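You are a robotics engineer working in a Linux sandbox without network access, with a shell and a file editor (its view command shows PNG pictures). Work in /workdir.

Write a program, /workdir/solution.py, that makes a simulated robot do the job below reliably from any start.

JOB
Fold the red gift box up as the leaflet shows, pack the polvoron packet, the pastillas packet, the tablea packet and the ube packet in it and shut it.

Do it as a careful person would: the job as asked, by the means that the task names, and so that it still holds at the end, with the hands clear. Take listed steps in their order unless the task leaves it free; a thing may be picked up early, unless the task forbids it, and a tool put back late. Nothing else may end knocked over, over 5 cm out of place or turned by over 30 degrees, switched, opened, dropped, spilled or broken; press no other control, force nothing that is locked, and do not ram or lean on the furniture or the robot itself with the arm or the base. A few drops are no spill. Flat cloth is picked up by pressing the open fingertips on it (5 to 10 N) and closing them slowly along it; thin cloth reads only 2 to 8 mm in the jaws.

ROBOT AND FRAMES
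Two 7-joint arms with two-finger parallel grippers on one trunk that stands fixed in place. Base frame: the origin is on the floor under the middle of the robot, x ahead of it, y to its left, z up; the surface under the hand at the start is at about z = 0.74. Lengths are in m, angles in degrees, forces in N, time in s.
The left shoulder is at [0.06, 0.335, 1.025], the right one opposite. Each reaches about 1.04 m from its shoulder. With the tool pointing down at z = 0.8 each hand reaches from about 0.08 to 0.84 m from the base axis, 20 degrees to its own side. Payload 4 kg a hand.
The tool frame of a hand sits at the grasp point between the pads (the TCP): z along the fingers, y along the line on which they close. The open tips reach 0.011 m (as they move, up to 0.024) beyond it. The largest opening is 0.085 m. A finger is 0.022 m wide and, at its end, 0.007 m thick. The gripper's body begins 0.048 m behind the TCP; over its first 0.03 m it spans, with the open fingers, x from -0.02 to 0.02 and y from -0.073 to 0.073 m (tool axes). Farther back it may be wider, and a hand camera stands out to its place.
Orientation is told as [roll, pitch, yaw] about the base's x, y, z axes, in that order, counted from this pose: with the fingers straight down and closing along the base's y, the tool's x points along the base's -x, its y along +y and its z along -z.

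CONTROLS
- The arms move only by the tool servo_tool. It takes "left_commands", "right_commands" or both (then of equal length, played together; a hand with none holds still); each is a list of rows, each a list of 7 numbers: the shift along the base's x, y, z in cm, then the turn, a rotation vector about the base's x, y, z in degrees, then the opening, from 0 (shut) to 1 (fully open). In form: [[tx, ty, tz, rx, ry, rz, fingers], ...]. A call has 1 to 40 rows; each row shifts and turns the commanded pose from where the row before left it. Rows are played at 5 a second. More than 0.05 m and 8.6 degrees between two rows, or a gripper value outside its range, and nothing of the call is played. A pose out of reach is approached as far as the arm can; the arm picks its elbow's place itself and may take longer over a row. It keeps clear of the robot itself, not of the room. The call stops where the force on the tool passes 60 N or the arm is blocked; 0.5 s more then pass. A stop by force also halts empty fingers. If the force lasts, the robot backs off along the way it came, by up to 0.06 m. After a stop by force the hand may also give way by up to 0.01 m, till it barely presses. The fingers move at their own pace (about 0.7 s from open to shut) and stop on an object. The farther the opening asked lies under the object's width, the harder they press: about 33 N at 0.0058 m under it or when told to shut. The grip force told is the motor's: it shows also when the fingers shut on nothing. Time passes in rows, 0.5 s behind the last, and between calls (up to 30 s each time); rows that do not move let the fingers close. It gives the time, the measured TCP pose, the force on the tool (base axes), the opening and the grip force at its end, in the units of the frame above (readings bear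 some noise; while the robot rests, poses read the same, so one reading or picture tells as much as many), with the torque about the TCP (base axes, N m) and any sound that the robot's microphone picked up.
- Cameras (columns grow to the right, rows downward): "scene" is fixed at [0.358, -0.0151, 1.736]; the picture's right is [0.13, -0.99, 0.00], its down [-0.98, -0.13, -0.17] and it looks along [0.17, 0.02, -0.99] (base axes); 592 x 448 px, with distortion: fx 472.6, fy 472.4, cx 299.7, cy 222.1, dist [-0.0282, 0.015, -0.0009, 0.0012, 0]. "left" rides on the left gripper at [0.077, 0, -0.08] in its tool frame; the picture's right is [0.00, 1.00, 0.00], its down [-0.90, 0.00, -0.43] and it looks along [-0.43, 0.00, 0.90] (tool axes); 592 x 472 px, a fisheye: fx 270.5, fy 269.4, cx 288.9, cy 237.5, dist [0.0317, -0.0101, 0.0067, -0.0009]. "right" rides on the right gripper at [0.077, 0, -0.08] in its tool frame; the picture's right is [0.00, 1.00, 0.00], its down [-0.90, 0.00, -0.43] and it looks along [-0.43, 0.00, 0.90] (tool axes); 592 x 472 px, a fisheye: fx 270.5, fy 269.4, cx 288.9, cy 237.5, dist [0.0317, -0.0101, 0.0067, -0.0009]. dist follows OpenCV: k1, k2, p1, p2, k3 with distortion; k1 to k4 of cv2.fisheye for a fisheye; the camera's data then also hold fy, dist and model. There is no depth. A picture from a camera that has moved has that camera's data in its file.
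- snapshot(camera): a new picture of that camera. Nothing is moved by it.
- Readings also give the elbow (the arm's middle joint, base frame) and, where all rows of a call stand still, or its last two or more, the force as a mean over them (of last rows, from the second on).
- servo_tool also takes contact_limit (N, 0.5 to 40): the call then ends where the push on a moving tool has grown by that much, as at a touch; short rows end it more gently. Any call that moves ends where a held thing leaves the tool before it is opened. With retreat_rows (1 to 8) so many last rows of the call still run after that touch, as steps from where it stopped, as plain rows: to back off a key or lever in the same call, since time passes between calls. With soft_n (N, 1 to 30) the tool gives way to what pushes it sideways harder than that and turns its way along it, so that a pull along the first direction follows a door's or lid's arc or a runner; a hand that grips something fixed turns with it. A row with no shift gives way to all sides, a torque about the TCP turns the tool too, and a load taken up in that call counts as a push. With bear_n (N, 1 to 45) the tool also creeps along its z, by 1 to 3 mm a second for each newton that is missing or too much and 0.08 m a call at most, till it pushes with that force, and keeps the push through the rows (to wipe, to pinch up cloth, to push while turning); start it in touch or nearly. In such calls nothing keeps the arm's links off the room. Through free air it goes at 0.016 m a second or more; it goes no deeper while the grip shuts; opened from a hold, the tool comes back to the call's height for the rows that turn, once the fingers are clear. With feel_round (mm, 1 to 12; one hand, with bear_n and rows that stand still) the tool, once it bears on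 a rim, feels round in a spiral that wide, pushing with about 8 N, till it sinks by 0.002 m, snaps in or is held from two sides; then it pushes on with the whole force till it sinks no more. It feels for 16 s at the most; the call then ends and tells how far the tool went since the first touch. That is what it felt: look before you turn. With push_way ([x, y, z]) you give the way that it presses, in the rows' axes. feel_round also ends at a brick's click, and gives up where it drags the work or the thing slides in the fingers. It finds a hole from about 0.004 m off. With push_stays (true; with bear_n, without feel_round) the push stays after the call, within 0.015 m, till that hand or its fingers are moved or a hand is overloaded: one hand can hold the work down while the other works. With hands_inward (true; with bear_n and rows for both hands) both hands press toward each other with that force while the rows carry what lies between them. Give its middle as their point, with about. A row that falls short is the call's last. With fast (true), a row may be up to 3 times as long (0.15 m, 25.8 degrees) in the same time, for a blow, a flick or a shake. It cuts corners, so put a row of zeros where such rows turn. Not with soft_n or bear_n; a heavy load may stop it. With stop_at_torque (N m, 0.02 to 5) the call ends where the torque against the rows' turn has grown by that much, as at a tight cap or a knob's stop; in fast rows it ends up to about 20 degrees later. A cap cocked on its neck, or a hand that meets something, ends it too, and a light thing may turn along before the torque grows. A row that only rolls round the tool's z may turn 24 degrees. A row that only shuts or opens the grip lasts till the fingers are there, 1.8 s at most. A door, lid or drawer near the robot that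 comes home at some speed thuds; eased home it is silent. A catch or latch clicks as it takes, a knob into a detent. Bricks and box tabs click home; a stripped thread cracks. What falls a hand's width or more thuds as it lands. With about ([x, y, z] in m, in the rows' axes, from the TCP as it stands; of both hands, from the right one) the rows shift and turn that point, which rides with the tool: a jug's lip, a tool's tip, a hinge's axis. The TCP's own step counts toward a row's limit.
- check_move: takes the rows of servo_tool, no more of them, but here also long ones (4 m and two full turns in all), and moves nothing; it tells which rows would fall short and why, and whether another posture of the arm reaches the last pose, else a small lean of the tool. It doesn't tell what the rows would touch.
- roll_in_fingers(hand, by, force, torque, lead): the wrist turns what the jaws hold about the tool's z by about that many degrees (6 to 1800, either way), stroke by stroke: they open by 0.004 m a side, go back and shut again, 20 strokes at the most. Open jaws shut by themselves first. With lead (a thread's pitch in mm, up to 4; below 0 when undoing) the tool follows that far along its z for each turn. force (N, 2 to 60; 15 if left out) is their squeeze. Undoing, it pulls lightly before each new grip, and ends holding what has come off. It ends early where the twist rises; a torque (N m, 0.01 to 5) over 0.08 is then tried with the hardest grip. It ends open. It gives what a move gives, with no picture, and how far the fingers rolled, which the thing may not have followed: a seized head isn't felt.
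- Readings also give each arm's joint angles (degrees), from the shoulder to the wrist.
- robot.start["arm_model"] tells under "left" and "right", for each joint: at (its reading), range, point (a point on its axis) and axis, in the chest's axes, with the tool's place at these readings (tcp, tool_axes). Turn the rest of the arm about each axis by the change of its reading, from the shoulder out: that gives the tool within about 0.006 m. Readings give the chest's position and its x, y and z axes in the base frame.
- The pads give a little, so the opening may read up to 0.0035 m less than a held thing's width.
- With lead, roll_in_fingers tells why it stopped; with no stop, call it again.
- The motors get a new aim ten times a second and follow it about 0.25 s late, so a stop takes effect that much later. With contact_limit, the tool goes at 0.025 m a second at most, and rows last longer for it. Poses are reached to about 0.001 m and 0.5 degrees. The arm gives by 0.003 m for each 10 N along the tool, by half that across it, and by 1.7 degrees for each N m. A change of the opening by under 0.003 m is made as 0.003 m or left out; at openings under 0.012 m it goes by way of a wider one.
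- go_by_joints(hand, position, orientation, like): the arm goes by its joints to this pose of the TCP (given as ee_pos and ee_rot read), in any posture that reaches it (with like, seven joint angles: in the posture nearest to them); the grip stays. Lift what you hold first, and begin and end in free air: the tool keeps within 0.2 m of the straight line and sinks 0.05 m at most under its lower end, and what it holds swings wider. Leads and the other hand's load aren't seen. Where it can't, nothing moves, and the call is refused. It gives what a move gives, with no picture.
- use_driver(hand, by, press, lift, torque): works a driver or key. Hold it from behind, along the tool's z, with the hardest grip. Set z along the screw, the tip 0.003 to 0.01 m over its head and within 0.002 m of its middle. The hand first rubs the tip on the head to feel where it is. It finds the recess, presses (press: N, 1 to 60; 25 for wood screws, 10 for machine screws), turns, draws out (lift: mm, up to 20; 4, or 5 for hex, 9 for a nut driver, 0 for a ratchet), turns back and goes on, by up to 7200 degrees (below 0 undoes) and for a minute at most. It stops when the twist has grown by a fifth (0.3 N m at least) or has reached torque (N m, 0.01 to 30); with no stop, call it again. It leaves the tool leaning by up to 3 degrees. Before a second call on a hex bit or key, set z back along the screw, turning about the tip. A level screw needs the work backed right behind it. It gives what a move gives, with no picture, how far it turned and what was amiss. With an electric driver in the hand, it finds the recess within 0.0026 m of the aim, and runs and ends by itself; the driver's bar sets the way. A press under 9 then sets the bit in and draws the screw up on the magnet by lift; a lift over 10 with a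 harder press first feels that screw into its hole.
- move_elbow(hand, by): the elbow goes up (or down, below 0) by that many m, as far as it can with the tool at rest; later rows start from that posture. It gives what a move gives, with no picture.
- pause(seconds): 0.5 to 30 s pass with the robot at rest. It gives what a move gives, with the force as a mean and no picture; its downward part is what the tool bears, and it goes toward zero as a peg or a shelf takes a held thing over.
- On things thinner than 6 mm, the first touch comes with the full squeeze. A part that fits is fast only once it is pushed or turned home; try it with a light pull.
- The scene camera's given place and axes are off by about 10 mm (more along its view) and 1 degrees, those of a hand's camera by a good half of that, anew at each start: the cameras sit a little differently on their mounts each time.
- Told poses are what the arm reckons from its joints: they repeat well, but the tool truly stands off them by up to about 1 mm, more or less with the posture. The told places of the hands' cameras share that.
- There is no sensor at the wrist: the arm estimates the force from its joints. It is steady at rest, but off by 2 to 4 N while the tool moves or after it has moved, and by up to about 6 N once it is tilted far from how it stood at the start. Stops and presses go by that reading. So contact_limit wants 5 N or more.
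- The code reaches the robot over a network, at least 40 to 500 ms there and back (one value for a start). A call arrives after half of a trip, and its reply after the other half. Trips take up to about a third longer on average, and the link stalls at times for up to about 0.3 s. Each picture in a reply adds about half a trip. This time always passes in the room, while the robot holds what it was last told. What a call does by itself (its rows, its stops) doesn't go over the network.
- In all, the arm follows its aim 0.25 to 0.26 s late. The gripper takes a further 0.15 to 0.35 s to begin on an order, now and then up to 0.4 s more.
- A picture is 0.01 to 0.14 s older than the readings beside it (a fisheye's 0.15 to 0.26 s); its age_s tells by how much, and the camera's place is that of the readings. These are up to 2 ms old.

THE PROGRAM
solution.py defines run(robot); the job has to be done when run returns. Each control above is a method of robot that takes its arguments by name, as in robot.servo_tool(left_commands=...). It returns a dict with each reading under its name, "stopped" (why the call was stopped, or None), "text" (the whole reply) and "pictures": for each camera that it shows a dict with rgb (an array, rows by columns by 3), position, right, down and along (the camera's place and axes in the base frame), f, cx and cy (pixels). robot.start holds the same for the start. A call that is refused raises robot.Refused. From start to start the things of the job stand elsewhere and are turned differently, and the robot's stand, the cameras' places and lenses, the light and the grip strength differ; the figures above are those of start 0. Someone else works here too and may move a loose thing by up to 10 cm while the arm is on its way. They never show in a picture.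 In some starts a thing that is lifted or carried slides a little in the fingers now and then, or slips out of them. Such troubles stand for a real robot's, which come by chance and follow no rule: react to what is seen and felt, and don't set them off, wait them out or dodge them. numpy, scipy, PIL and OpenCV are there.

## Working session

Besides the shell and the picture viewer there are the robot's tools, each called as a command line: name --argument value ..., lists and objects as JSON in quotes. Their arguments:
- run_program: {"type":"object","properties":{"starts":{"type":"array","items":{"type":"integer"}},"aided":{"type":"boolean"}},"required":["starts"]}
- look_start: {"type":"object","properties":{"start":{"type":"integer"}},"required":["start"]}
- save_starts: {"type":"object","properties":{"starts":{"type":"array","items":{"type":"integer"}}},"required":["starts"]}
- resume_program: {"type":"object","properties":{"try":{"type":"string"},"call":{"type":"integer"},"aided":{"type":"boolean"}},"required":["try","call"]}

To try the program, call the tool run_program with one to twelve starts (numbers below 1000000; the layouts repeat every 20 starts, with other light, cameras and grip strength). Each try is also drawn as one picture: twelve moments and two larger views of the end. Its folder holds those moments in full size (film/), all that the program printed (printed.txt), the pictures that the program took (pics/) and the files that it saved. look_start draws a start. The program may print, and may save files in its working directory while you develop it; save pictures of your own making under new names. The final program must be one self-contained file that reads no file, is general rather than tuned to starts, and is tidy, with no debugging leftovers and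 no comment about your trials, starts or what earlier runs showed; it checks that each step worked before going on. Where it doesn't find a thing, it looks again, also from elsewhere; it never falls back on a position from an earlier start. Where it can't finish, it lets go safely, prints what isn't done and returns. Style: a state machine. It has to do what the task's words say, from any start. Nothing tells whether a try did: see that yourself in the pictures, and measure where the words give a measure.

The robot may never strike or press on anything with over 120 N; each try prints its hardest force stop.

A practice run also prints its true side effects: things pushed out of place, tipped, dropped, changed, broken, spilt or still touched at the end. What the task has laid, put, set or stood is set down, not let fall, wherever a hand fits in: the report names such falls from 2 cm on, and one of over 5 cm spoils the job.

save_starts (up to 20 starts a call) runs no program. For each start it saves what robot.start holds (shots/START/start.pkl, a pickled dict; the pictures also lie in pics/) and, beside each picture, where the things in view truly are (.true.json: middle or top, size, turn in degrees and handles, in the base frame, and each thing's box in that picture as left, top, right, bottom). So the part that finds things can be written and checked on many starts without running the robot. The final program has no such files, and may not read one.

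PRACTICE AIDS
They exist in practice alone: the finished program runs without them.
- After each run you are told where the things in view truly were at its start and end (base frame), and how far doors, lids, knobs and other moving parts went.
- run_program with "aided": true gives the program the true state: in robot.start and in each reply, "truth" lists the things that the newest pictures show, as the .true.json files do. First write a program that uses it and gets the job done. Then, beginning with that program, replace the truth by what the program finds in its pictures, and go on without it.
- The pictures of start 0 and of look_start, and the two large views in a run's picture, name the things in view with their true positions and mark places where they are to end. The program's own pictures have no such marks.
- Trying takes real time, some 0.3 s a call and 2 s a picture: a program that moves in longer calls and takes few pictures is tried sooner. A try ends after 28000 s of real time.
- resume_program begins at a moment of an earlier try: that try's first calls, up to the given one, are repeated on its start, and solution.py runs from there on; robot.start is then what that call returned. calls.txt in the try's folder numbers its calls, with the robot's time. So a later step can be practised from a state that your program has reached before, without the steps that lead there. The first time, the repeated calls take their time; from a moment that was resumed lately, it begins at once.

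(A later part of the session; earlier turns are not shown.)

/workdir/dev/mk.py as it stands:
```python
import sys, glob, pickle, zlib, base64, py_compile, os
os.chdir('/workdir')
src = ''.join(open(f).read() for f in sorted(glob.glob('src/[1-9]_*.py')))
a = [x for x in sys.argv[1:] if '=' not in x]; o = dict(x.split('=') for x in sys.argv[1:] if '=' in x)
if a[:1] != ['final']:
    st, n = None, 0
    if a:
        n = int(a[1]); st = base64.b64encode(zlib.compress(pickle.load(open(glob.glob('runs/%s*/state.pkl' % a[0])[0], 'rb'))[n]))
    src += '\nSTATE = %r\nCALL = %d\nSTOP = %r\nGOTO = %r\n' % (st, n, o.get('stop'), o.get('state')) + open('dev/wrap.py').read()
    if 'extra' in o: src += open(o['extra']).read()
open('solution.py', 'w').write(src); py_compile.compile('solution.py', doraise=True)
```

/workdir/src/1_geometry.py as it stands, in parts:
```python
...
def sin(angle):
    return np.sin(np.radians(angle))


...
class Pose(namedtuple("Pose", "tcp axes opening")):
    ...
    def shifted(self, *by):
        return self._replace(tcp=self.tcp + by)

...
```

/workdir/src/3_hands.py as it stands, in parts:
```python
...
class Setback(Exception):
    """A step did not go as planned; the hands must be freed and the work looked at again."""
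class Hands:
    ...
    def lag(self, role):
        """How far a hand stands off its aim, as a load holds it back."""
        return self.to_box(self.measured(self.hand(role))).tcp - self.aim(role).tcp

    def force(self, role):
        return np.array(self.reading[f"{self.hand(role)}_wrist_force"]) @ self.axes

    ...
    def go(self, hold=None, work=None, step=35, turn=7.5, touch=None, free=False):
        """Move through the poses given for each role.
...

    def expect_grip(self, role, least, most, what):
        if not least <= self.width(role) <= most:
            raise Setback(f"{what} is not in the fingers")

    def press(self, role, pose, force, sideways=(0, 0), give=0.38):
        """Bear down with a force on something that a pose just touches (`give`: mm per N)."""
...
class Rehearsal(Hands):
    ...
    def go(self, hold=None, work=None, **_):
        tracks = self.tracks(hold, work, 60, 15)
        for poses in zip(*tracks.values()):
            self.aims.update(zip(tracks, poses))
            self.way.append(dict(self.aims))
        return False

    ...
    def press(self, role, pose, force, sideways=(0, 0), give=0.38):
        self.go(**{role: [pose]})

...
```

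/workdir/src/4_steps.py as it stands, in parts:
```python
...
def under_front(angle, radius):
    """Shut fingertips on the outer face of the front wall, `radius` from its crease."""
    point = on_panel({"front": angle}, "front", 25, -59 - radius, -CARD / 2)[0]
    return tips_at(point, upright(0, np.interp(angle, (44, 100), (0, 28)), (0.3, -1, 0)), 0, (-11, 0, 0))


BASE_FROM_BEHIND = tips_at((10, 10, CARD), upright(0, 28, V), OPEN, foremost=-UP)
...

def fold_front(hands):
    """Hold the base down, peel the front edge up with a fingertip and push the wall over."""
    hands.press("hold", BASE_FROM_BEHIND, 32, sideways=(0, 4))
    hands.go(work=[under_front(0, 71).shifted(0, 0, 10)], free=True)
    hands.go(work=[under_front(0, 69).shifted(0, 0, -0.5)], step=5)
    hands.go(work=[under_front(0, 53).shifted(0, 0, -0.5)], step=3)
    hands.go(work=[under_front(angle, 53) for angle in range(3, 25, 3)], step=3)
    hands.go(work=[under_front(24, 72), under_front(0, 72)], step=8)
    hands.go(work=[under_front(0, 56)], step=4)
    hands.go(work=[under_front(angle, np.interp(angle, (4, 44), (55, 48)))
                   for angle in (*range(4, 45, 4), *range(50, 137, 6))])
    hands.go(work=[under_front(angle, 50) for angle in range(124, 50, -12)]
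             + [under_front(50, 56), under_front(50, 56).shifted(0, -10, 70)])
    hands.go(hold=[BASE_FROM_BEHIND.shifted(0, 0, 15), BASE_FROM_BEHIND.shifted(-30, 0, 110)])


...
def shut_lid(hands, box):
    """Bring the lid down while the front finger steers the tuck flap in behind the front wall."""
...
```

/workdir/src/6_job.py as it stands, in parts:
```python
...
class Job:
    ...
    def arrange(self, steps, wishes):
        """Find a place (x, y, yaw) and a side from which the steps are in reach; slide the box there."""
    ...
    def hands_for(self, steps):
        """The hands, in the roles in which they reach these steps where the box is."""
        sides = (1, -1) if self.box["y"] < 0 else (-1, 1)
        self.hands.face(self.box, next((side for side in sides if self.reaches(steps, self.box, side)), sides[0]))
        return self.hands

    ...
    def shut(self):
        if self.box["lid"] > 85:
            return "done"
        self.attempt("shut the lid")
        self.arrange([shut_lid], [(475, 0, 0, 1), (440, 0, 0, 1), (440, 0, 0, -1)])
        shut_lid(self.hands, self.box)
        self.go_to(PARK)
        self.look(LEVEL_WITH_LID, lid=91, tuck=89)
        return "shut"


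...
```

```bash
cd /workdir && python3 - <<'E'
s=open('src/4_steps.py').read()
old=s[s.index('def fold_front(hands):'):s.index('    hands.go(work=[under_front(0, 56)], step=4)')]
new='''def peel_front(hands):
    """Push on the front edge and raise it by friction, so that it stays a little off the table."""
    for _ in range(3):
        hands.go(work=[under_front(0, 71).shifted(0, 0, 10)], free=True)
        hands.go(work=[under_front(0, 69).shifted(0, 0, -1.5)], step=5)
        hands.go(work=[under_front(0, 47).shifted(0, 0, -1.5)], step=3)
        hands.go(work=[under_front(angle, 47).shifted(0, 0, 6 * sin(angle)) for angle in range(1, 31)])
        raised = hands.is_held_back("work", V, 5)
        hands.go(work=[under_front(28, 72), under_front(12, 73), under_front(0, 72)], step=8)
        if raised:
            return
    raise Setback("the front edge slips off the fingertip")


def fold_front(hands):
    """Hold the base down, peel the front edge up with a fingertip and push the wall over."""
    hands.press("hold", BASE_FROM_BEHIND, 38, sideways=(0, 4))
    peel_front(hands)
'''
s=s.replace(old,new)
s=s.replace("    hands.go(work=[under_front(0, 56)], step=4)","    hands.go(work=[under_front(0, 55)], step=4)")
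open('src/4_steps.py','w').write(s)
s=open('src/3_hands.py').read()
s=s.replace('''    def force(self, role):''','''    def is_held_back(self, role, direction, by):
        return self.lag(role) @ direction < -by

    def force(self, role):''',1)
s=s.replace('''    def expect_grip(self, role, least, most, what):
        pass
''','''    def is_held_back(self, role, direction, by):
        return True

    def expect_grip(self, role, least, most, what):
        pass
''')
open('src/3_hands.py','w').write(s)
s=open('src/6_job.py').read()
old='''        self.arrange([shut_lid], [(475, 0, 0, 1), (440, 0, 0, 1), (440, 0, 0, -1)])
        shut_lid(self.hands, self.box)
'''
new='''        if self.box["lid"] < 0:
            self.arrange([shut_lid], [(475, 0, 0, 1), (440, 0, 0, 1), (440, 0, 0, -1)])
        shut_lid(self.hands_for([shut_lid]), self.box)
'''
assert old in s
s=s.replace(old,new)
open('src/6_job.py','w').write(s)
E
python3 dev/mk.py stop=back
```

```text
(no output)
```

run_program --starts '[2,4,5,6]' --aided true

```text
start 2: the program ran to its end; ended at 83 s after 43 calls; force stops 0; side effects: none; picture: runs/052_start2/film.png
truly, at the start (base frame, m): red gift box middle [0.382, -0.087, 0.741], turned -74.0 degrees; polvoron packet middle [0.343, 0.259, 0.751], turned -89.0 degrees; red gift box inside top [0.386, -0.086, 0.743], turned -74.0 degrees; pastillas packet middle [0.509, 0.231, 0.75], turned -82.0 degrees; tablea packet middle [0.372, -0.383, 0.752], turned -97.0 degrees; ube packet middle [0.46, -0.382, 0.749], turned -99.0 degrees; red gift box right inner wall middle [0.434, -0.274, 0.741], turned to 0.0 degrees (shut 90.0, open 0.0); red gift box right wall top middle [0.425, -0.241, 0.741], turned to 0.0 degrees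 (shut 90.0, open 0.0); red gift box left back ear middle [0.436, 0.049, 0.741], turned to 0.0 degrees (shut 90.0, open 0.0); red gift box right outer wall middle [0.415, -0.207, 0.741], turned to -0.0 degrees (shut 90.0, open 0.0); red gift box left lid wing middle [0.527, 0.063, 0.741], turned to 0.0 degrees (shut 90.0, open 0.0); red gift box right back ear middle [0.499, -0.175, 0.741], turned to 0.0 degrees (shut 90.0, open 0.0); red gift box left wall top middle [0.339, 0.067, 0.741], turned to 0.0 degrees (shut 90.0, open 0.0); red gift box left inner wall middle [0.33, 0.1, 0.741], turned to 0.0 degrees (shut 90.0, open 0.0); red gift box left outer wall middle [0.348, 0.034, 0.741], turned to -0.0 degrees (shut 90.0, open 0.0); red gift box right front ear middle [0.327, -0.223, 0.741], turned to -0.0 degrees (shut 90.0, open 0.0)
truly, at the end (base frame, m): red gift box middle [0.383, -0.087, 0.742], turned -75.0 degrees; polvoron packet middle [0.343, 0.259, 0.751], turned -89.0 degrees; red gift box inside top [0.387, -0.086, 0.743], turned -75.0 degrees; pastillas packet middle [0.509, 0.231, 0.75], turned -82.0 degrees; tablea packet middle [0.372, -0.383, 0.752], turned -97.0 degrees; ube packet middle [0.46, -0.382, 0.749], turned -99.0 degrees; red gift box right front ear middle [0.345, -0.218, 0.769], turned to -0.0 degrees (shut 90.0, open 0.0); red gift box left inner wall middle [0.331, 0.101, 0.742], turned to -0.0 degrees (shut 90.0, open 0.0); red gift box right inner wall middle [0.435, -0.274, 0.742], turned to -0.0 degrees (shut 90.0, open 0.0); red gift box left wall top middle [0.341, 0.068, 0.742], turned to -0.1 degrees (shut 90.0, open 0.0); red gift box right wall top middle [0.426, -0.241, 0.742], turned to -0.0 degrees (shut 90.0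, open 0.0); red gift box left back ear middle [0.438, 0.049, 0.742], turned to 0.1 degrees (shut 90.0, open 0.0); red gift box left outer wall middle [0.35, 0.034, 0.742], turned to 0.1 degrees (shut 90.0, open 0.0); red gift box right outer wall middle [0.416, -0.207, 0.742], turned to 0.2 degrees (shut 90.0, open 0.0); red gift box left front ear middle [0.283, 0.006, 0.769], turned to 0.1 degrees (shut 90.0, open 0.0); red gift box left lid wing middle [0.529, 0.063, 0.742], turned to 0.0 degrees (shut 90.0, open 0.0)
truly, parts that move: red gift box right inner wall turns from 90 (shut) to 0 (open) degrees: 0 at the start, 0 to 0 on the way, -0 at the end; red gift box right wall top turns from 90 (shut) to 0 (open) degrees: 0 at the start, 0 to 0 on the way, -0 at the end; red gift box left back ear turns from 90 (shut) to 0 (open) degrees: 0 at the start, 0 to 0.1 on the way, 0.1 at the end; red gift box right outer wall turns from 90 (shut) to 0 (open) degrees: -0 at the start, -0 to 0.8 on the way, 0.2 at the end; red gift box left lid wing turns from 90 (shut) to 0 (open) degrees: 0 at the start, 0 to 0 on the way, 0 at the end; red gift box right back ear turns from 90 (shut) to 0 (open) degrees: 0 at the start, 0 to 0 on the way, 0 at the end; red gift box left wall top turns from 90 (shut) to 0 (open) degrees: 0 at the start, -0.1 to 0 on the way, -0.1 at the end; red gift box left inner wall turns from 90 (shut) to 0 (open) degrees: 0 at the start, 0 to 0 on the way, -0 at the end
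Not finished: dev stop; stopped at the step 'back'.

start 4: the program ran to its end; ended at 84 s after 42 calls; force stops 0; side effects: none; picture: runs/052_start4/film.png
truly, at the start (base frame, m): red gift box middle [0.444, -0.114, 0.741], turned -95.0 degrees; polvoron packet middle [0.424, 0.207, 0.751], turned -91.0 degrees; red gift box inside top [0.448, -0.114, 0.743], turned -95.0 degrees; pastillas packet middle [0.575, 0.189, 0.75], turned -76.0 degrees; tablea packet middle [0.426, -0.402, 0.752], turned -113.0 degrees; ube packet middle [0.576, -0.42, 0.749], turned -92.0 degrees; red gift box left inner wall middle [0.46, 0.08, 0.741], turned to 0.0 degrees (shut 90.0, open 0.0); red gift box left back ear middle [0.542, -0.005, 0.741], turned to 0.0 degrees (shut 90.0, open 0.0); red gift box left wall top middle [0.457, 0.045, 0.741], turned to 0.0 degrees (shut 90.0, open 0.0); red gift box left outer wall middle [0.454, 0.011, 0.741], turned to -0.0 degrees (shut 90.0, open 0.0); red gift box left lid wing middle [0.632, -0.023, 0.741], turned to 0.0 degrees (shut 90.0, open 0.0); red gift box left front ear middle [0.364, 0.009, 0.741], turned to -0.0 degrees (shut 90.0, open 0.0); red gift box back wall middle [0.534, -0.121, 0.741], turned to -0.0 degrees (shut 90.0, open 0.0); red gift box right inner wall middle [0.428, -0.307, 0.741], turned to 0.0 degrees (shut 90.0, open 0.0); red gift box lid middle [0.623, -0.128, 0.741], turned to -0.0 degrees (shut 90.0, open 0.0); red gift box right wall top middle [0.431, -0.273, 0.741], turned to 0.0 degrees (shut 90.0, open 0.0)
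truly, at the end (base frame, m): red gift box middle [0.445, -0.114, 0.741], turned -94.0 degrees; polvoron packet middle [0.424, 0.207, 0.751], turned -91.0 degrees; red gift box inside top [0.449, -0.114, 0.743], turned -94.0 degrees; pastillas packet middle [0.575, 0.189, 0.75], turned -76.0 degrees; tablea packet middle [0.426, -0.402, 0.752], turned -113.0 degrees; ube packet middle [0.576, -0.42, 0.749], turned -92.0 degrees; red gift box left inner wall middle [0.459, 0.08, 0.742], turned to -0.1 degrees (shut 90.0, open 0.0); red gift box right inner wall middle [0.431, -0.307, 0.742], turned to -0.0 degrees (shut 90.0, open 0.0); red gift box left front ear middle [0.382, 0.007, 0.769], turned to 0.1 degrees (shut 90.0, open 0.0); red gift box left wall top middle [0.457, 0.046, 0.742], turned to -0.1 degrees (shut 90.0, open 0.0); red gift box right wall top middle [0.433, -0.273, 0.742], turned to -0.1 degrees (shut 90.0, open 0.0); red gift box right front ear middle [0.365, -0.224, 0.769], turned to 0.3 degrees (shut 90.0, open 0.0); red gift box left outer wall middle [0.454, 0.011, 0.742], turned to 0.2 degrees (shut 90.0, open 0.0); red gift box right outer wall middle [0.436, -0.238, 0.742], turned to 0.2 degrees (shut 90.0, open 0.0); red gift box right back ear middle [0.526, -0.236, 0.742], turned to 0.4 degrees (shut 90.0, open 0.0); red gift box left back ear middle [0.543, -0.004, 0.742], turned to 0.3 degrees (shut 90.0, open 0.0)
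truly, parts that move: red gift box left inner wall turns from 90 (shut) to 0 (open) degrees: 0 at the start, -0.1 to 0 on the way, -0.1 at the end; red gift box left back ear turns from 90 (shut) to 0 (open) degrees: 0 at the start, 0 to 0.3 on the way, 0.3 at the end; red gift box left wall top turns from 90 (shut) to 0 (open) degrees: 0 at the start, -0.1 to 0 on the way, -0.1 at the end; red gift box left outer wall turns from 90 (shut) to 0 (open) degrees: -0 at the start, -0 to 0.8 on the way, 0.2 at the end; red gift box left lid wing turns from 90 (shut) to 0 (open) degrees: 0 at the start, 0 to 0 on the way, 0 at the end; red gift box left front ear turns from 90 (shut) to 0 (open) degrees: -0 at the start, -0 to 0.2 on the way, 0.1 at the end; red gift box back wall turns from 90 (shut) to 0 (open) degrees: -0 at the start, -0 to 0.1 on the way, 0.1 at the end; red gift box right inner wall turns from 90 (shut) to 0 (open) degrees: 0 at the start, 0 to 0 on the way, -0 at the end
Not finished: dev stop; stopped at the step 'back'.

start 5: the program ran to its end; ended at 81 s after 43 calls; force stops 0; side effects: none; picture: runs/052_start5/film.png
truly, at the start (base frame, m): red gift box middle [0.528, 0.028, 0.741], turned -120.0 degrees; polvoron packet middle [0.529, 0.338, 0.751], turned -84.0 degrees; red gift box inside top [0.532, 0.026, 0.743], turned -120.0 degrees; pastillas packet middle [0.621, 0.348, 0.75], turned -102.0 degrees; tablea packet middle [0.512, -0.257, 0.752], turned -76.0 degrees; ube packet middle [0.659, -0.282, 0.749], turned -98.0 degrees; red gift box left inner wall middle [0.624, 0.197, 0.741], turned to 0.0 degrees (shut 90.0, open 0.0); red gift box left front ear middle [0.508, 0.173, 0.741], turned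 to -0.0 degrees (shut 90.0, open 0.0); red gift box left wall top middle [0.607, 0.167, 0.741], turned to 0.0 degrees (shut 90.0, open 0.0); red gift box left outer wall middle [0.59, 0.136, 0.741], turned to -0.0 degrees (shut 90.0, open 0.0); red gift box right wall top middle [0.449, -0.111, 0.741], turned to 0.0 degrees (shut 90.0, open 0.0); red gift box right inner wall middle [0.432, -0.141, 0.741], turned to 0.0 degrees (shut 90.0, open 0.0); red gift box right outer wall middle [0.466, -0.081, 0.741], turned to -0.0 degrees (shut 90.0, open 0.0); red gift box right front ear middle [0.393, -0.029, 0.741], turned to -0.0 degrees (shut 90.0, open 0.0); red gift box right back ear middle [0.548, -0.117, 0.741], turned to 0.0 degrees (shut 90.0, open 0.0); red gift box left back ear middle [0.663, 0.085, 0.741], turned to 0.0 degrees (shut 90.0, open 0.0)
truly, at the end (base frame, m): red gift box middle [0.532, 0.026, 0.741], turned -120.0 degrees; polvoron packet middle [0.529, 0.338, 0.751], turned -84.0 degrees; red gift box inside top [0.535, 0.024, 0.743], turned -120.0 degrees; pastillas packet middle [0.621, 0.348, 0.75], turned -102.0 degrees; tablea packet middle [0.512, -0.257, 0.752], turned -76.0 degrees; ube packet middle [0.659, -0.282, 0.749], turned -98.0 degrees; red gift box left front ear middle [0.527, 0.163, 0.769], turned to 0.2 degrees (shut 90.0, open 0.0); red gift box right back ear middle [0.551, -0.119, 0.742], turned to 0.0 degrees (shut 90.0, open 0.0); red gift box right inner wall middle [0.434, -0.142, 0.742], turned to -0.0 degrees (shut 90.0, open 0.0); red gift box left inner wall middle [0.629, 0.194, 0.742], turned to -0.0 degrees (shut 90.0, open 0.0); red gift box right lid wing middle [0.635, -0.155, 0.742], turned to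 -0.0 degrees (shut 90.0, open 0.0); red gift box right wall top middle [0.452, -0.112, 0.742], turned to -0.0 degrees (shut 90.0, open 0.0); red gift box left wall top middle [0.612, 0.164, 0.742], turned to -0.0 degrees (shut 90.0, open 0.0); red gift box right outer wall middle [0.469, -0.082, 0.742], turned to 0.1 degrees (shut 90.0, open 0.0); red gift box left outer wall middle [0.594, 0.134, 0.742], turned to 0.1 degrees (shut 90.0, open 0.0); red gift box right front ear middle [0.411, -0.038, 0.769], turned to 0.0 degrees (shut 90.0, open 0.0)
truly, parts that move: red gift box left inner wall turns from 90 (shut) to 0 (open) degrees: 0 at the start, 0 to 0 on the way, -0 at the end; red gift box left front ear turns from 90 (shut) to 0 (open) degrees: -0 at the start, -0 to 0.2 on the way, 0.2 at the end; red gift box left wall top turns from 90 (shut) to 0 (open) degrees: 0 at the start, 0 to 0 on the way, -0 at the end; red gift box left outer wall turns from 90 (shut) to 0 (open) degrees: -0 at the start, -0 to 0.2 on the way, 0.1 at the end; red gift box right wall top turns from 90 (shut) to 0 (open) degrees: 0 at the start, 0 to 0 on the way, -0 at the end; red gift box right inner wall turns from 90 (shut) to 0 (open) degrees: 0 at the start, 0 to 0 on the way, -0 at the end; red gift box right outer wall turns from 90 (shut) to 0 (open) degrees: -0 at the start, -0 to 0.3 on the way, 0.1 at the end; red gift box right front ear turns from 90 (shut) to 0 (open) degrees: -0 at the start, -0 to -0 on the way, 0 at the end
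Not finished: dev stop; stopped at the step 'back'.

start 6: the program ran to its end; ended at 92 s after 43 calls; force stops 0; side effects: none; picture: runs/052_start6/film.png
truly, at the start (base frame, m): red gift box middle [0.534, -0.063, 0.741], turned -71.0 degrees; polvoron packet middle [0.523, 0.215, 0.751], turned -93.0 degrees; red gift box inside top [0.538, -0.061, 0.743], turned -71.0 degrees; pastillas packet middle [0.631, 0.227, 0.75], turned -77.0 degrees; tablea packet middle [0.49, -0.368, 0.752], turned -122.0 degrees; ube packet middle [0.602, -0.356, 0.749], turned -96.0 degrees; red gift box right inner wall middle [0.597, -0.246, 0.741], turned to 0.0 degrees (shut 90.0, open 0.0); red gift box right front ear middle [0.488, -0.202, 0.741], turned to -0.0 degrees (shut 90.0, open 0.0); red gift box right wall top middle [0.586, -0.214, 0.741], turned to 0.0 degrees (shut 90.0, open 0.0); red gift box right outer wall middle [0.575, -0.181, 0.741], turned to -0.0 degrees (shut 90.0, open 0.0); red gift box left inner wall middle [0.471, 0.121, 0.741], turned to 0.0 degrees (shut 90.0, open 0.0); red gift box left wall top middle [0.482, 0.088, 0.741], turned to 0.0 degrees (shut 90.0, open 0.0); red gift box left outer wall middle [0.493, 0.055, 0.741], turned to -0.0 degrees (shut 90.0, open 0.0); red gift box left front ear middle [0.412, 0.018, 0.741], turned to -0.0 degrees (shut 90.0, open 0.0); red gift box left back ear middle [0.581, 0.076, 0.741], turned to 0.0 degrees (shut 90.0, open 0.0); red gift box right back ear middle [0.656, -0.143, 0.741], turned to 0.0 degrees (shut 90.0, open 0.0)
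truly, at the end (base frame, m): red gift box middle [0.538, -0.062, 0.741], turned -71.0 degrees; polvoron packet middle [0.523, 0.215, 0.751], turned -93.0 degrees; red gift box inside top [0.542, -0.061, 0.743], turned -71.0 degrees; pastillas packet middle [0.631, 0.227, 0.75], turned -77.0 degrees; tablea packet middle [0.49, -0.368, 0.752], turned -122.0 degrees; ube packet middle [0.602, -0.356, 0.749], turned -96.0 degrees; red gift box right front ear middle [0.508, -0.196, 0.769], turned to 0.3 degrees (shut 90.0, open 0.0); red gift box left inner wall middle [0.474, 0.121, 0.742], turned to -0.1 degrees (shut 90.0, open 0.0); red gift box right inner wall middle [0.602, -0.245, 0.742], turned to -0.0 degrees (shut 90.0, open 0.0); red gift box left wall top middle [0.485, 0.089, 0.742], turned to -0.1 degrees (shut 90.0, open 0.0); red gift box right wall top middle [0.591, -0.213, 0.742], turned to -0.1 degrees (shut 90.0, open 0.0); red gift box left back ear middle [0.583, 0.077, 0.742], turned to 0.3 degrees (shut 90.0, open 0.0); red gift box left outer wall middle [0.496, 0.056, 0.742], turned to 0.1 degrees (shut 90.0, open 0.0); red gift box right outer wall middle [0.579, -0.18, 0.742], turned to 0.2 degrees (shut 90.0, open 0.0); red gift box left front ear middle [0.431, 0.024, 0.769], turned to 0.3 degrees (shut 90.0, open 0.0); red gift box left lid wing middle [0.673, 0.097, 0.742], turned to 0.0 degrees (shut 90.0, open 0.0)
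truly, parts that move: red gift box right inner wall turns from 90 (shut) to 0 (open) degrees: 0 at the start, 0 to 0 on the way, -0 at the end; red gift box right front ear turns from 90 (shut) to 0 (open) degrees: -0 at the start, -0 to 0.3 on the way, 0.3 at the end; red gift box right wall top turns from 90 (shut) to 0 (open) degrees: 0 at the start, -0.1 to 0 on the way, -0.1 at the end; red gift box right outer wall turns from 90 (shut) to 0 (open) degrees: -0 at the start, -0 to 0.3 on the way, 0.2 at the end; red gift box left inner wall turns from 90 (shut) to 0 (open) degrees: 0 at the start, -0.1 to 0 on the way, -0.1 at the end; red gift box left wall top turns from 90 (shut) to 0 (open) degrees: 0 at the start, -0.1 to 0 on the way, -0.1 at the end; red gift box left outer wall turns from 90 (shut) to 0 (open) degrees: -0 at the start, -0 to 0.8 on the way, 0.1 at the end; red gift box left front ear turns from 90 (shut) to 0 (open) degrees: -0 at the start, -0 to 0.4 on the way, 0.3 at the end
Not finished: dev stop; stopped at the step 'back'.
```

```bash
cd /workdir; for d in runs/052*; do echo $d; grep -E 'peel_front|fold_front|^==|short' $d/log.txt | cut -c1-110; done
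```

```text
runs/052_start2
== 0 survey (450 0 0.0)  
== 19 front (382 -87 15.7) err(0.1 -0.2 -0.3) 
20 check right hand would fall short: row 21, 22, 23, 24 (row 21: joint 4 at its end (1 is at the shoulder); s
30 peel_front:668  L(26 -141 34) F(2 3 1) w0 j101,41,45,62 box(0 -0 0)  
31 peel_front:669  L(25 -140 24) F(3 0 4) w0 j101,42,44,62 box(0 -0 0)  
32 peel_front:670  L(25 -131 24) F(4 -16 8) w0 j100,41,44,65 box(1 2 -1)  
33 peel_front:671  L(24 -124 51) F(5 -15 4) w0 j99,39,48,67 box(1 2 -1) F 26 
34 peel_front:673  L(24 -143 24) F(1 1 2) w0 j101,42,44,61 box(1 2 -1) F 7 
35 fold_front:683  L(24 -130 25) F(3 -7 2) w0 j100,42,44,64 box(1 2 -1)  
36 fold_front:684  L(26 -48 55) F(1 -2 5) w0 j111,69,41,32 box(1 2 -1) F 130 
37 fold_front:686  L(24 -119 137) F(1 1 3) w0 j96,34,57,69 box(1 2 -1) F 65 
38 fold_front:688  R(-21 15 129) F(0 1 -1) w85 j80,33,90,134 box(-0 1 -1)  
== 41 front (384 -87 15.6) err(0.7 -0.1 0.6) F 66/65
== 41 back (384 -87 15.6) err(0.7 -0.1 0.6) F 66/65
== 43 end (384 -87 15.6) err(0.7 -0.1 0.6) F 66/65
runs/052_start4
== 0 survey (450 0 0.0)  
== 19 front (444 -114 -4.5) err(-0.1 0.1 0.5) 
29 peel_front:668  R(25 -142 34) F(0 1 1) w0 j130,54,30,81 box(0 0 -0)  
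30 peel_front:669  R(25 -138 24) F(-1 1 4) w0 j130,57,28,80 box(0 0 -0)  
31 peel_front:670  R(25 -129 25) F(-1 -21 9) w0 j128,54,30,85 box(-0 3 1)  
32 peel_front:671  R(26 -122 50) F(1 -17 3) w0 j126,48,36,91 box(1 4 1) F 24 
33 peel_front:673  R(25 -142 24) F(-0 2 0) w0 j130,57,27,79 box(1 4 1) F 6 
34 fold_front:683  R(25 -128 25) F(-2 -6 2) w0 j128,55,29,83 box(1 4 1)  
35 fold_front:684  R(27 -46 55) F(-2 -0 4) w0 j142,126,35,12 box(1 4 1) F 129 
36 fold_front:686  R(25 -118 137) F(-0 1 -0) w0 j123,34,43,103 box(1 4 1) F 64 
37 fold_front:688  L(-21 15 128) F(1 1 0) w85 j30,32,107,129 box(0 1 1)  
== 40 front (445 -114 -4.1) err(-0.1 0.1 -0.1) F 64/64
== 40 back (445 -114 -4.1) err(-0.1 0.1 -0.1) F 64/64
== 42 end (445 -114 -4.1) err(-0.1 0.1 -0.1) F 64/64
runs/052_start5
== 0 survey (450 0 0.0)  
== 19 front (528 27 -29.6) err(-0.1 -0.6 0.4) 
29 peel_front:668  L(26 -140 36) F(0 0 -1) w0 j111,58,50,127 box(1 -0 -0)  
30 peel_front:669  L(24 -139 24) F(0 0 6) w0 j111,60,49,126 box(1 -0 -0)  
31 peel_front:670  L(25 -127 24) F(0 -19 12) w0 j107,58,52,129 box(1 4 -0)  
32 peel_front:671  L(25 -122 48) F(2 -16 2) w0 j104,54,56,132 box(1 5 -0) F 22 
33 peel_front:673  L(24 -142 24) F(-0 -0 4) w0 j111,60,48,126 box(1 5 -0) F 5 
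34 fold_front:683  L(25 -127 24) F(-1 -4 4) w0 j108,59,51,127 box(1 5 -0)  
35 fold_front:684  L(28 -48 54) F(0 -2 5) w0 j120,106,22,89 box(1 5 -0) F 127 
36 fold_front:686  L(25 -118 136) F(3 2 -2) w0 j104,47,59,137 box(1 5 -0) F 64 
37 fold_front:688  R(-0 16 65) F(1 1 -0) w85 j48,23,84,110 box(1 4 -0)  stopped in row 4 (right hand): the hel
38 fold_front:688  R(-20 14 127) F(1 1 -1) w85 j51,21,87,108 box(1 4 -0)  
== 41 front (532 26 -30.2) err(0.0 -0.2 -0.2) F 65/64
== 41 back (532 26 -30.2) err(0.0 -0.2 -0.2) F 65/64
== 43 end (532 26 -30.2) err(0.0 -0.2 -0.2) F 65/64
runs/052_start6
== 0 survey (450 0 0.0)  
== 19 front (534 -63 19.0) err(0.2 0.2 -0.0) 
29 peel_front:668  R(24 -142 35) F(1 0 0) w0 j114,56,46,118 box(0 1 0)  
30 peel_front:669  R(25 -139 24) F(1 -2 6) w0 j113,58,45,117 box(0 1 0)  
31 peel_front:670  R(25 -127 24) F(1 -19 11) w0 j110,56,48,120 box(1 5 0)  
32 peel_front:671  R(26 -122 48) F(0 -17 2) w0 j108,52,52,124 box(1 6 1) F 22 
33 peel_front:673  R(25 -141 24) F(0 1 1) w0 j114,58,45,117 box(1 6 1) F 5 
34 fold_front:683  R(25 -126 24) F(1 -5 4) w0 j111,57,47,119 box(1 6 1)  
35 fold_front:684  R(28 -47 55) F(0 -3 2) w0 j124,114,24,70 box(1 6 1) F 127 
36 fold_front:686  R(25 -119 137) F(1 1 -1) w0 j107,42,54,132 box(1 6 1) F 64 
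37 fold_front:688  L(3 16 58) F(3 -0 -0) w85 j26,24,97,121 box(0 4 0)  stopped in row 3 (left hand): the held 
38 fold_front:688  L(-21 15 128) F(2 -2 -2) w85 j31,22,100,119 box(0 4 0)  
== 41 front (538 -62 19.3) err(-0.0 0.2 0.3) F 64/64
== 41 back (538 -62 19.3) err(-0.0 0.2 0.3) F 64/64
== 43 end (538 -62 19.3) err(-0.0 0.2 0.3) F 64/64
```

```bash
cd /workdir && python3 - <<'E'
s=open('src/4_steps.py').read()
s=s.replace("under_front(0, 47).shifted(0, 0, -1.5)","under_front(0, 48).shifted(0, 0, -1.5)").replace("under_front(angle, 47).shifted(0, 0, 6 * sin(angle))","under_front(angle, 48).shifted(0, 0, 6 * sin(angle))")
s=s.replace("under_front(0, 55)], step=4","under_front(0, 53)], step=4").replace("np.interp(angle, (4, 44), (55, 48))","np.interp(angle, (4, 44), (53, 48))")
open('src/4_steps.py','w').write(s)
E
cat > dev/sum.sh <<'E'
#!/bin/bash
# usage: sum.sh RUNNUMBER...   compact summary
for r in "$@"; do for d in /workdir/runs/${r}*; do echo "#### $d: $(tail -1 $d/printed.txt)"; python3 - $d <<'P'
import sys,re
L=open(sys.argv[1]+'/log.txt').read().split('\n'); seq=[]; errs=[]
for l in L:
    m=re.match(r'== (\d+) (\w+) \((.*?)\) (?:err\((.*?)\))?',l)
    if m:
        if not seq or not seq[-1].startswith(m[1]+':'): seq.append(m[1]+':'+m[2])
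        else: seq[-1]=m[1]+':'+m[2]
        if m[4]: errs.append(max(abs(float(x)) for x in m[4].split()[:2]))
    elif l.startswith('== SETBACK'): seq.append('!!'+l[11:60]+'!!')
    elif 'REFUSED' in l: seq.append('!!'+l[:100])
    elif 'heard' in l: seq.append('<%s %s>'%(l.split()[0],l.split('heard:')[1].split('//')[0].strip()))
    elif l.startswith('fit wrong') and float(l.split()[2])>0.09: seq.append('(fit %s)'%l.split()[2])
print(' '.join(seq)); print('max err %.1f'%max(errs or [0]), 'maxF', max([max(abs(int(x)) for x in m.split()) for l in L for m in re.findall(r' F\((.*?)\)',l)] or [0]), [l for l in L if l.startswith('== ')][-1][:150])
P
done; done
E
python3 dev/mk.py
```

```text
(no output)
```

run_program --starts '[2,3,4,5]' --aided true

```text
start 2: the program ran to its end; ended at 684 s after 352 calls; force stops 1, the hardest at 60 N; side effects: none; picture: runs/053_start2/film.png
truly, at the start (base frame, m): red gift box middle [0.382, -0.087, 0.741], turned -74.0 degrees; polvoron packet middle [0.343, 0.259, 0.751], turned -89.0 degrees; red gift box inside top [0.386, -0.086, 0.743], turned -74.0 degrees; pastillas packet middle [0.509, 0.231, 0.75], turned -82.0 degrees; tablea packet middle [0.372, -0.383, 0.752], turned -97.0 degrees; ube packet middle [0.46, -0.382, 0.749], turned -99.0 degrees; red gift box right inner wall middle [0.434, -0.274, 0.741], turned to 0.0 degrees (shut 90.0, open 0.0); red gift box right wall top middle [0.425, -0.241, 0.741], turned to 0.0 degrees (shut 90.0, open 0.0); red gift box left back ear middle [0.436, 0.049, 0.741], turned to 0.0 degrees (shut 90.0, open 0.0); red gift box right outer wall middle [0.415, -0.207, 0.741], turned to -0.0 degrees (shut 90.0, open 0.0); red gift box left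 lid wing middle [0.527, 0.063, 0.741], turned to 0.0 degrees (shut 90.0, open 0.0); red gift box right back ear middle [0.499, -0.175, 0.741], turned to 0.0 degrees (shut 90.0, open 0.0); red gift box left wall top middle [0.339, 0.067, 0.741], turned to 0.0 degrees (shut 90.0, open 0.0); red gift box left inner wall middle [0.33, 0.1, 0.741], turned to 0.0 degrees (shut 90.0, open 0.0); red gift box left outer wall middle [0.348, 0.034, 0.741], turned to -0.0 degrees (shut 90.0, open 0.0); red gift box right front ear middle [0.327, -0.223, 0.741], turned to -0.0 degrees (shut 90.0, open 0.0)
truly, at the end (base frame, m): red gift box left wall top middle [0.474, 0.085, 0.805], turned to 87.2 degrees (shut 90.0, open 0.0); red gift box right wall top middle [0.476, -0.095, 0.805], turned to 84.8 degrees (shut 90.0, open 0.0); red gift box left outer wall middle [0.474, 0.089, 0.773], turned to 89.6 degrees (shut 90.0, open 0.0); red gift box right outer wall middle [0.476, -0.098, 0.773], turned to 89.6 degrees (shut 90.0, open 0.0); red gift box left lid wing middle [0.475, 0.077, 0.779], turned to 91.2 degrees (shut 90.0, open 0.0); red gift box left inner wall middle [0.474, 0.082, 0.774], turned to 92.2 degrees (shut 90.0, open 0.0); red gift box right lid wing middle [0.476, -0.086, 0.779], turned to 91.0 degrees (shut 90.0, open 0.0); red gift box right inner wall middle [0.476, -0.091, 0.774], turned to 94.5 degrees (shut 90.0, open 0.0); red gift box lid middle [0.475, -0.005, 0.802], turned to 91.2 degrees (shut 90.0, open 0.0); red gift box back wall middle [0.533, -0.004, 0.773], turned to 91.1 degrees (shut 90.0, open 0.0); red gift box tuck flap middle [0.418, -0.005, 0.772], turned to 88.4 degrees (shut 90.0, open 0.0); red gift box front wall middle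 [0.415, -0.005, 0.773], turned to 89.3 degrees (shut 90.0, open 0.0); box leaflet middle [0.797, -0.083, 0.873], turned -87.0 degrees
truly, parts that move: red gift box right inner wall turns from 90 (shut) to 0 (open) degrees: 0 at the start, -0.1 to 108.2 on the way, 94.5 at the end; red gift box right wall top turns from 90 (shut) to 0 (open) degrees: 0 at the start, -0.1 to 97.9 on the way, 84.8 at the end; red gift box left back ear turns from 90 (shut) to 0 (open) degrees: 0 at the start, -12.7 to 160.7 on the way, 89.5 at the end; red gift box right outer wall turns from 90 (shut) to 0 (open) degrees: -0 at the start, -0 to 90.4 on the way, 89.6 at the end; red gift box left lid wing turns from 90 (shut) to 0 (open) degrees: 0 at the start, -1.1 to 172 on the way, 91.2 at the end; red gift box right back ear turns from 90 (shut) to 0 (open) degrees: 0 at the start, -33 to 154.4 on the way, 89.5 at the end; red gift box left wall top turns from 90 (shut) to 0 (open) degrees: 0 at the start, -0.1 to 98.5 on the way, 87.2 at the end; red gift box left inner wall turns from 90 (shut) to 0 (open) degrees: 0 at the start, 0 to 101.7 on the way, 92.2 at the end
front: stopped in row 2 (right hand): the force on the tool passed its limit at 60 N (the readings are from after the stop); the commanded pose is now the measured one
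The box is folded, packed and shut.

start 3: the program ran to its end; ended at 703 s after 315 calls; force stops 0; side effects: none; picture: runs/053_start3/film.png
truly, at the start (base frame, m): red gift box middle [0.386, -0.012, 0.741], turned -121.0 degrees; polvoron packet middle [0.41, 0.255, 0.751], turned -90.0 degrees; red gift box inside top [0.39, -0.014, 0.743], turned -121.0 degrees; pastillas packet middle [0.546, 0.291, 0.75], turned -97.0 degrees; tablea packet middle [0.408, -0.313, 0.752], turned -86.0 degrees; ube packet middle [0.559, -0.287, 0.749], turned -85.0 degrees; red gift box right lid wing middle [0.487, -0.194, 0.741], turned to 0.0 degrees (shut 90.0, open 0.0); red gift box right back ear middle [0.403, -0.157, 0.741], turned to 0.0 degrees (shut 90.0, open 0.0); red gift box lid middle [0.54, -0.104, 0.741], turned to -0.0 degrees (shut 90.0, open 0.0); red gift box tuck flap middle [0.614, -0.147, 0.741], turned to -0.0 degrees (shut 90.0, open 0.0); red gift box left wall top middle [0.468, 0.126, 0.741], turned to 0.0 degrees (shut 90.0, open 0.0); red gift box left outer wall middle [0.45, 0.096, 0.741], turned to -0.0 degrees (shut 90.0, open 0.0); red gift box left inner wall middle [0.486, 0.155, 0.741], turned to 0.0 degrees (shut 90.0, open 0.0); red gift box left front ear middle [0.369, 0.134, 0.741], turned to -0.0 degrees (shut 90.0, open 0.0); red gift box back wall middle [0.464, -0.058, 0.741], turned to -0.0 degrees (shut 90.0, open 0.0); red gift box right wall top middle [0.304, -0.149, 0.741], turned to 0.0 degrees (shut 90.0, open 0.0)
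truly, at the end (base frame, m): red gift box left wall top middle [0.495, 0.087, 0.805], turned to 89.1 degrees (shut 90.0, open 0.0); red gift box right wall top middle [0.498, -0.094, 0.805], turned to 83.3 degrees (shut 90.0, open 0.0); red gift box left outer wall middle [0.495, 0.09, 0.773], turned to 89.6 degrees (shut 90.0, open 0.0); red gift box right outer wall middle [0.498, -0.097, 0.773], turned to 89.6 degrees (shut 90.0, open 0.0); red gift box left lid wing middle [0.497, 0.078, 0.779], turned to 92.4 degrees (shut 90.0, open 0.0); red gift box left inner wall middle [0.495, 0.083, 0.774], turned to 90.2 degrees (shut 90.0, open 0.0); red gift box right inner wall middle [0.498, -0.09, 0.774], turned to 96.0 degrees (shut 90.0, open 0.0); red gift box right lid wing middle [0.499, -0.085, 0.779], turned to 92.0 degrees (shut 90.0, open 0.0); red gift box lid middle [0.497, -0.003, 0.802], turned to 91.5 degrees (shut 90.0, open 0.0); red gift box back wall middle [0.555, -0.003, 0.773], turned to 90.8 degrees (shut 90.0, open 0.0); red gift box front wall middle [0.437, -0.004, 0.773], turned to 89.6 degrees (shut 90.0, open 0.0); box leaflet middle [0.831, -0.017, 0.873], turned -86.0 degrees
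truly, parts that move: red gift box right lid wing turns from 90 (shut) to 0 (open) degrees: 0 at the start, -1.6 to 171.2 on the way, 92 at the end; red gift box right back ear turns from 90 (shut) to 0 (open) degrees: 0 at the start, -33 to 155.3 on the way, 89.5 at the end; red gift box lid turns from 90 (shut) to 0 (open) degrees: -0 at the start, -42 to 91.5 on the way, 91.5 at the end; red gift box tuck flap turns from 90 (shut) to 0 (open) degrees: -0 at the start, -1 to 112.1 on the way, 88.1 at the end; red gift box left wall top turns from 90 (shut) to 0 (open) degrees: 0 at the start, 0 to 98.4 on the way, 89.1 at the end; red gift box left outer wall turns from 90 (shut) to 0 (open) degrees: -0 at the start, -0 to 90.4 on the way, 89.6 at the end; red gift box left inner wall turns from 90 (shut) to 0 (open) degrees: 0 at the start, 0 to 104.7 on the way, 90.2 at the end; red gift box left front ear turns from 90 (shut) to 0 (open) degrees: -0 at the start, -0.1 to 163 on the way, 89.5 at the end
The box is folded, packed and shut.

start 4: the program ran to its end; ended at 557 s after 264 calls; force stops 1, the hardest at 60 N; side effects: none; picture: runs/053_start4/film.png
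truly, at the start (base frame, m): red gift box middle [0.444, -0.114, 0.741], turned -95.0 degrees; polvoron packet middle [0.424, 0.207, 0.751], turned -91.0 degrees; red gift box inside top [0.448, -0.114, 0.743], turned -95.0 degrees; pastillas packet middle [0.575, 0.189, 0.75], turned -76.0 degrees; tablea packet middle [0.426, -0.402, 0.752], turned -113.0 degrees; ube packet middle [0.576, -0.42, 0.749], turned -92.0 degrees; red gift box left inner wall middle [0.46, 0.08, 0.741], turned to 0.0 degrees (shut 90.0, open 0.0); red gift box left back ear middle [0.542, -0.005, 0.741], turned to 0.0 degrees (shut 90.0, open 0.0); red gift box left wall top middle [0.457, 0.045, 0.741], turned to 0.0 degrees (shut 90.0, open 0.0); red gift box left outer wall middle [0.454, 0.011, 0.741], turned to -0.0 degrees (shut 90.0, open 0.0); red gift box left lid wing middle [0.632, -0.023, 0.741], turned to 0.0 degrees (shut 90.0, open 0.0); red gift box left front ear middle [0.364, 0.009, 0.741], turned to -0.0 degrees (shut 90.0, open 0.0); red gift box back wall middle [0.534, -0.121, 0.741], turned to -0.0 degrees (shut 90.0, open 0.0); red gift box right inner wall middle [0.428, -0.307, 0.741], turned to 0.0 degrees (shut 90.0, open 0.0); red gift box lid middle [0.623, -0.128, 0.741], turned to -0.0 degrees (shut 90.0, open 0.0); red gift box right wall top middle [0.431, -0.273, 0.741], turned to 0.0 degrees (shut 90.0, open 0.0)
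truly, at the end (base frame, m): red gift box middle [0.496, -0.058, 0.741], turned -90.0 degrees; polvoron packet middle [0.424, 0.207, 0.751], turned -91.0 degrees; red gift box inside top [0.5, -0.058, 0.743], turned -90.0 degrees; pastillas packet middle [0.575, 0.189, 0.75], turned -76.0 degrees; tablea packet middle [0.426, -0.402, 0.752], turned -113.0 degrees; ube packet middle [0.576, -0.42, 0.749], turned -92.0 degrees; red gift box left lid wing middle [0.602, 0.048, 0.851], turned to -1.1 degrees (shut 90.0, open 0.0); red gift box right lid wing middle [0.604, -0.162, 0.851], turned to -1.2 degrees (shut 90.0, open 0.0); red gift box right inner wall middle [0.497, -0.246, 0.762], turned to 0.5 degrees (shut 90.0, open 0.0); red gift box left inner wall middle [0.494, 0.136, 0.744], turned to 0.8 degrees (shut 90.0, open 0.0); red gift box right wall top middle [0.497, -0.217, 0.744], turned to 30.3 degrees (shut 90.0, open 0.0); red gift box left front ear middle [0.446, 0.035, 0.78], turned to 82.4 degrees (shut 90.0, open 0.0); red gift box right front ear middle [0.448, -0.151, 0.78], turned to 82.7 degrees (shut 90.0, open 0.0); red gift box left back ear middle [0.537, 0.036, 0.778], turned to 82.2 degrees (shut 90.0, open 0.0); red gift box left wall top middle [0.494, 0.102, 0.742], turned to 0.7 degrees (shut 90.0, open 0.0); red gift box right back ear middle [0.538, -0.152, 0.777], turned to 79.9 degrees (shut 90.0, open 0.0)
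truly, parts that move: red gift box left inner wall turns from 90 (shut) to 0 (open) degrees: 0 at the start, 0 to 1.2 on the way, 0.8 at the end; red gift box left back ear turns from 90 (shut) to 0 (open) degrees: 0 at the start, -14 to 160.4 on the way, 82.2 at the end; red gift box left wall top turns from 90 (shut) to 0 (open) degrees: 0 at the start, 0 to 7 on the way, 0.7 at the end; red gift box left outer wall turns from 90 (shut) to 0 (open) degrees: -0 at the start, -0 to 10.9 on the way, 0.8 at the end; red gift box left lid wing turns from 90 (shut) to 0 (open) degrees: 0 at the start, -1.3 to 0.5 on the way, -1.1 at the end; red gift box left front ear turns from 90 (shut) to 0 (open) degrees: -0 at the start, -0 to 162 on the way, 82.4 at the end; red gift box back wall turns from 90 (shut) to 0 (open) degrees: -0 at the start, -0.5 to 149 on the way, 74.6 at the end; red gift box right inner wall turns from 90 (shut) to 0 (open) degrees: 0 at the start, 0 to 12.2 on the way, 0.5 at the end
sides: stopped in row 2 (left hand): the force on the tool passed its limit at 60 N (the readings are from after the stop); the commanded pose is now the measured one
Not finished: could not lock the right side; stopped at the step 'sides'.

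start 5: the program ran to its end; ended at 720 s after 358 calls; force stops 1, the hardest at 60 N; side effects: none; picture: runs/053_start5/film.png
truly, at the start (base frame, m): red gift box middle [0.528, 0.028, 0.741], turned -120.0 degrees; polvoron packet middle [0.529, 0.338, 0.751], turned -84.0 degrees; red gift box inside top [0.532, 0.026, 0.743], turned -120.0 degrees; pastillas packet middle [0.621, 0.348, 0.75], turned -102.0 degrees; tablea packet middle [0.512, -0.257, 0.752], turned -76.0 degrees; ube packet middle [0.659, -0.282, 0.749], turned -98.0 degrees; red gift box left inner wall middle [0.624, 0.197, 0.741], turned to 0.0 degrees (shut 90.0, open 0.0); red gift box left front ear middle [0.508, 0.173, 0.741], turned to -0.0 degrees (shut 90.0, open 0.0); red gift box left wall top middle [0.607, 0.167, 0.741], turned to 0.0 degrees (shut 90.0, open 0.0); red gift box left outer wall middle [0.59, 0.136, 0.741], turned to -0.0 degrees (shut 90.0, open 0.0); red gift box right wall top middle [0.449, -0.111, 0.741], turned to 0.0 degrees (shut 90.0, open 0.0); red gift box right inner wall middle [0.432, -0.141, 0.741], turned to 0.0 degrees (shut 90.0, open 0.0); red gift box right outer wall middle [0.466, -0.081, 0.741], turned to -0.0 degrees (shut 90.0, open 0.0); red gift box right front ear middle [0.393, -0.029, 0.741], turned to -0.0 degrees (shut 90.0, open 0.0); red gift box right back ear middle [0.548, -0.117, 0.741], turned to 0.0 degrees (shut 90.0, open 0.0); red gift box left back ear middle [0.663, 0.085, 0.741], turned to 0.0 degrees (shut 90.0, open 0.0)
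truly, at the end (base frame, m): red gift box middle [0.497, 0.003, 0.741], turned -91.0 degrees; red gift box left wall top middle [0.499, 0.093, 0.805], turned to 86.9 degrees (shut 90.0, open 0.0); red gift box right wall top middle [0.495, -0.087, 0.805], turned to 86.0 degrees (shut 90.0, open 0.0); red gift box left outer wall middle [0.499, 0.097, 0.773], turned to 89.6 degrees (shut 90.0, open 0.0); red gift box right outer wall middle [0.495, -0.09, 0.773], turned to 89.6 degrees (shut 90.0, open 0.0); red gift box left lid wing middle [0.499, 0.084, 0.779], turned to 92.6 degrees (shut 90.0, open 0.0); red gift box left inner wall middle [0.498, 0.089, 0.774], turned to 92.4 degrees (shut 90.0, open 0.0); red gift box right lid wing middle [0.496, -0.078, 0.779], turned to 91.7 degrees (shut 90.0, open 0.0); red gift box right inner wall middle [0.495, -0.083, 0.774], turned to 93.4 degrees (shut 90.0, open 0.0); red gift box lid middle [0.497, 0.003, 0.802], turned to 91.3 degrees (shut 90.0, open 0.0); red gift box front wall middle [0.437, 0.004, 0.773], turned to 89.4 degrees (shut 90.0, open 0.0); red gift box back wall middle [0.555, 0.002, 0.773], turned to 91.0 degrees (shut 90.0, open 0.0)
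truly, parts that move: red gift box left inner wall turns from 90 (shut) to 0 (open) degrees: 0 at the start, -0.1 to 99.7 on the way, 92.4 at the end; red gift box left front ear turns from 90 (shut) to 0 (open) degrees: -0 at the start, -0 to 162.8 on the way, 89.5 at the end; red gift box left wall top turns from 90 (shut) to 0 (open) degrees: 0 at the start, -0.1 to 98.4 on the way, 86.9 at the end; red gift box left outer wall turns from 90 (shut) to 0 (open) degrees: -0 at the start, -0 to 90.4 on the way, 89.6 at the end; red gift box right wall top turns from 90 (shut) to 0 (open) degrees: 0 at the start, -0.2 to 98.7 on the way, 86 at the end; red gift box right inner wall turns from 90 (shut) to 0 (open) degrees: 0 at the start, -0.1 to 107.1 on the way, 93.4 at the end; red gift box right outer wall turns from 90 (shut) to 0 (open) degrees: -0 at the start, -0 to 90.4 on the way, 89.6 at the end; red gift box right front ear turns from 90 (shut) to 0 (open) degrees: -0 at the start, -0 to 163.8 on the way, 89.5 at the end
front: stopped in row 8 (right hand): the force on the tool passed its limit at 60 N (the readings are from after the stop); the commanded pose is now the measured one
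pack: the packet is not in the fingers
The box is folded, packed and shut.
```

```bash
cd /workdir; dev/sum.sh 053
```

```text
#### /workdir/runs/053_start2: The box is folded, packed and shut.
0:survey 19:front !!stopped in row 2 (right hand): the force on the t!! 38:front 60:back 96:ears 125:ears 146:sides <179 click, click> 186:sides <208 click, click> 213:pack 230:pack 247:pack 261:pack 267:pack 281:flaps 306:flaps 318:shut 352:end
max err 2.3 maxF 45 == 352 end (475 -6 0.8) err(0.2 -0.6 -0.2) Lid 91/91 T 89/88 LWg 102/91 RWg 65/91
#### /workdir/runs/053_start3: The box is folded, packed and shut.
0:survey 19:front 40:back 75:ears 104:ears 125:sides <157 click, click> 164:sides <185 click, click> 190:pack 207:pack 224:pack 238:pack 252:flaps 269:flaps 281:shut 315:end
max err 1.8 maxF 40 == 315 end (496 -4 0.7) err(-0.8 -1.3 -0.3) Lid 91/92 T 89/88 LWg 105/92 RR 90/83 RI 90/96 RWg 94/92
#### /workdir/runs/053_start4: Not finished: could not lock the right side; stopped at the step 'sides'.
0:survey 19:front 40:back 75:ears 104:ears 125:sides 164:sides 203:sides !!stopped in row 2 (left hand): the force on the to!! 224:sides 262:sides 264:end
max err 0.7 maxF 56 == 264 end (496 -58 0.4) err(-0.5 0.2 0.4) F 65/65 B 74/75 Lid -14/-17 T -9/-0 LFE 87/82 LBE 85/82 RFE 89/83 RBE 88/80 RR 90/30 RI -63/0
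#### /workdir/runs/053_start5: The box is folded, packed and shut.
0:survey 19:front !!stopped in row 8 (right hand): the force on the t!! 36:front 58:back 93:ears 122:ears 143:sides <172 click, click> 183:sides <206 click, click> 211:pack 228:pack 248:pack 262:pack !!the packet is not in the fingers!! 277:pack 294:flaps 311:flaps 323:shut 358:end
max err 1.4 maxF 36 == 358 end (497 3 -1.3) err(-0.2 -0.2 -0.3) Lid 91/91 T 89/88 LWg 101/93 RWg 45/92
```

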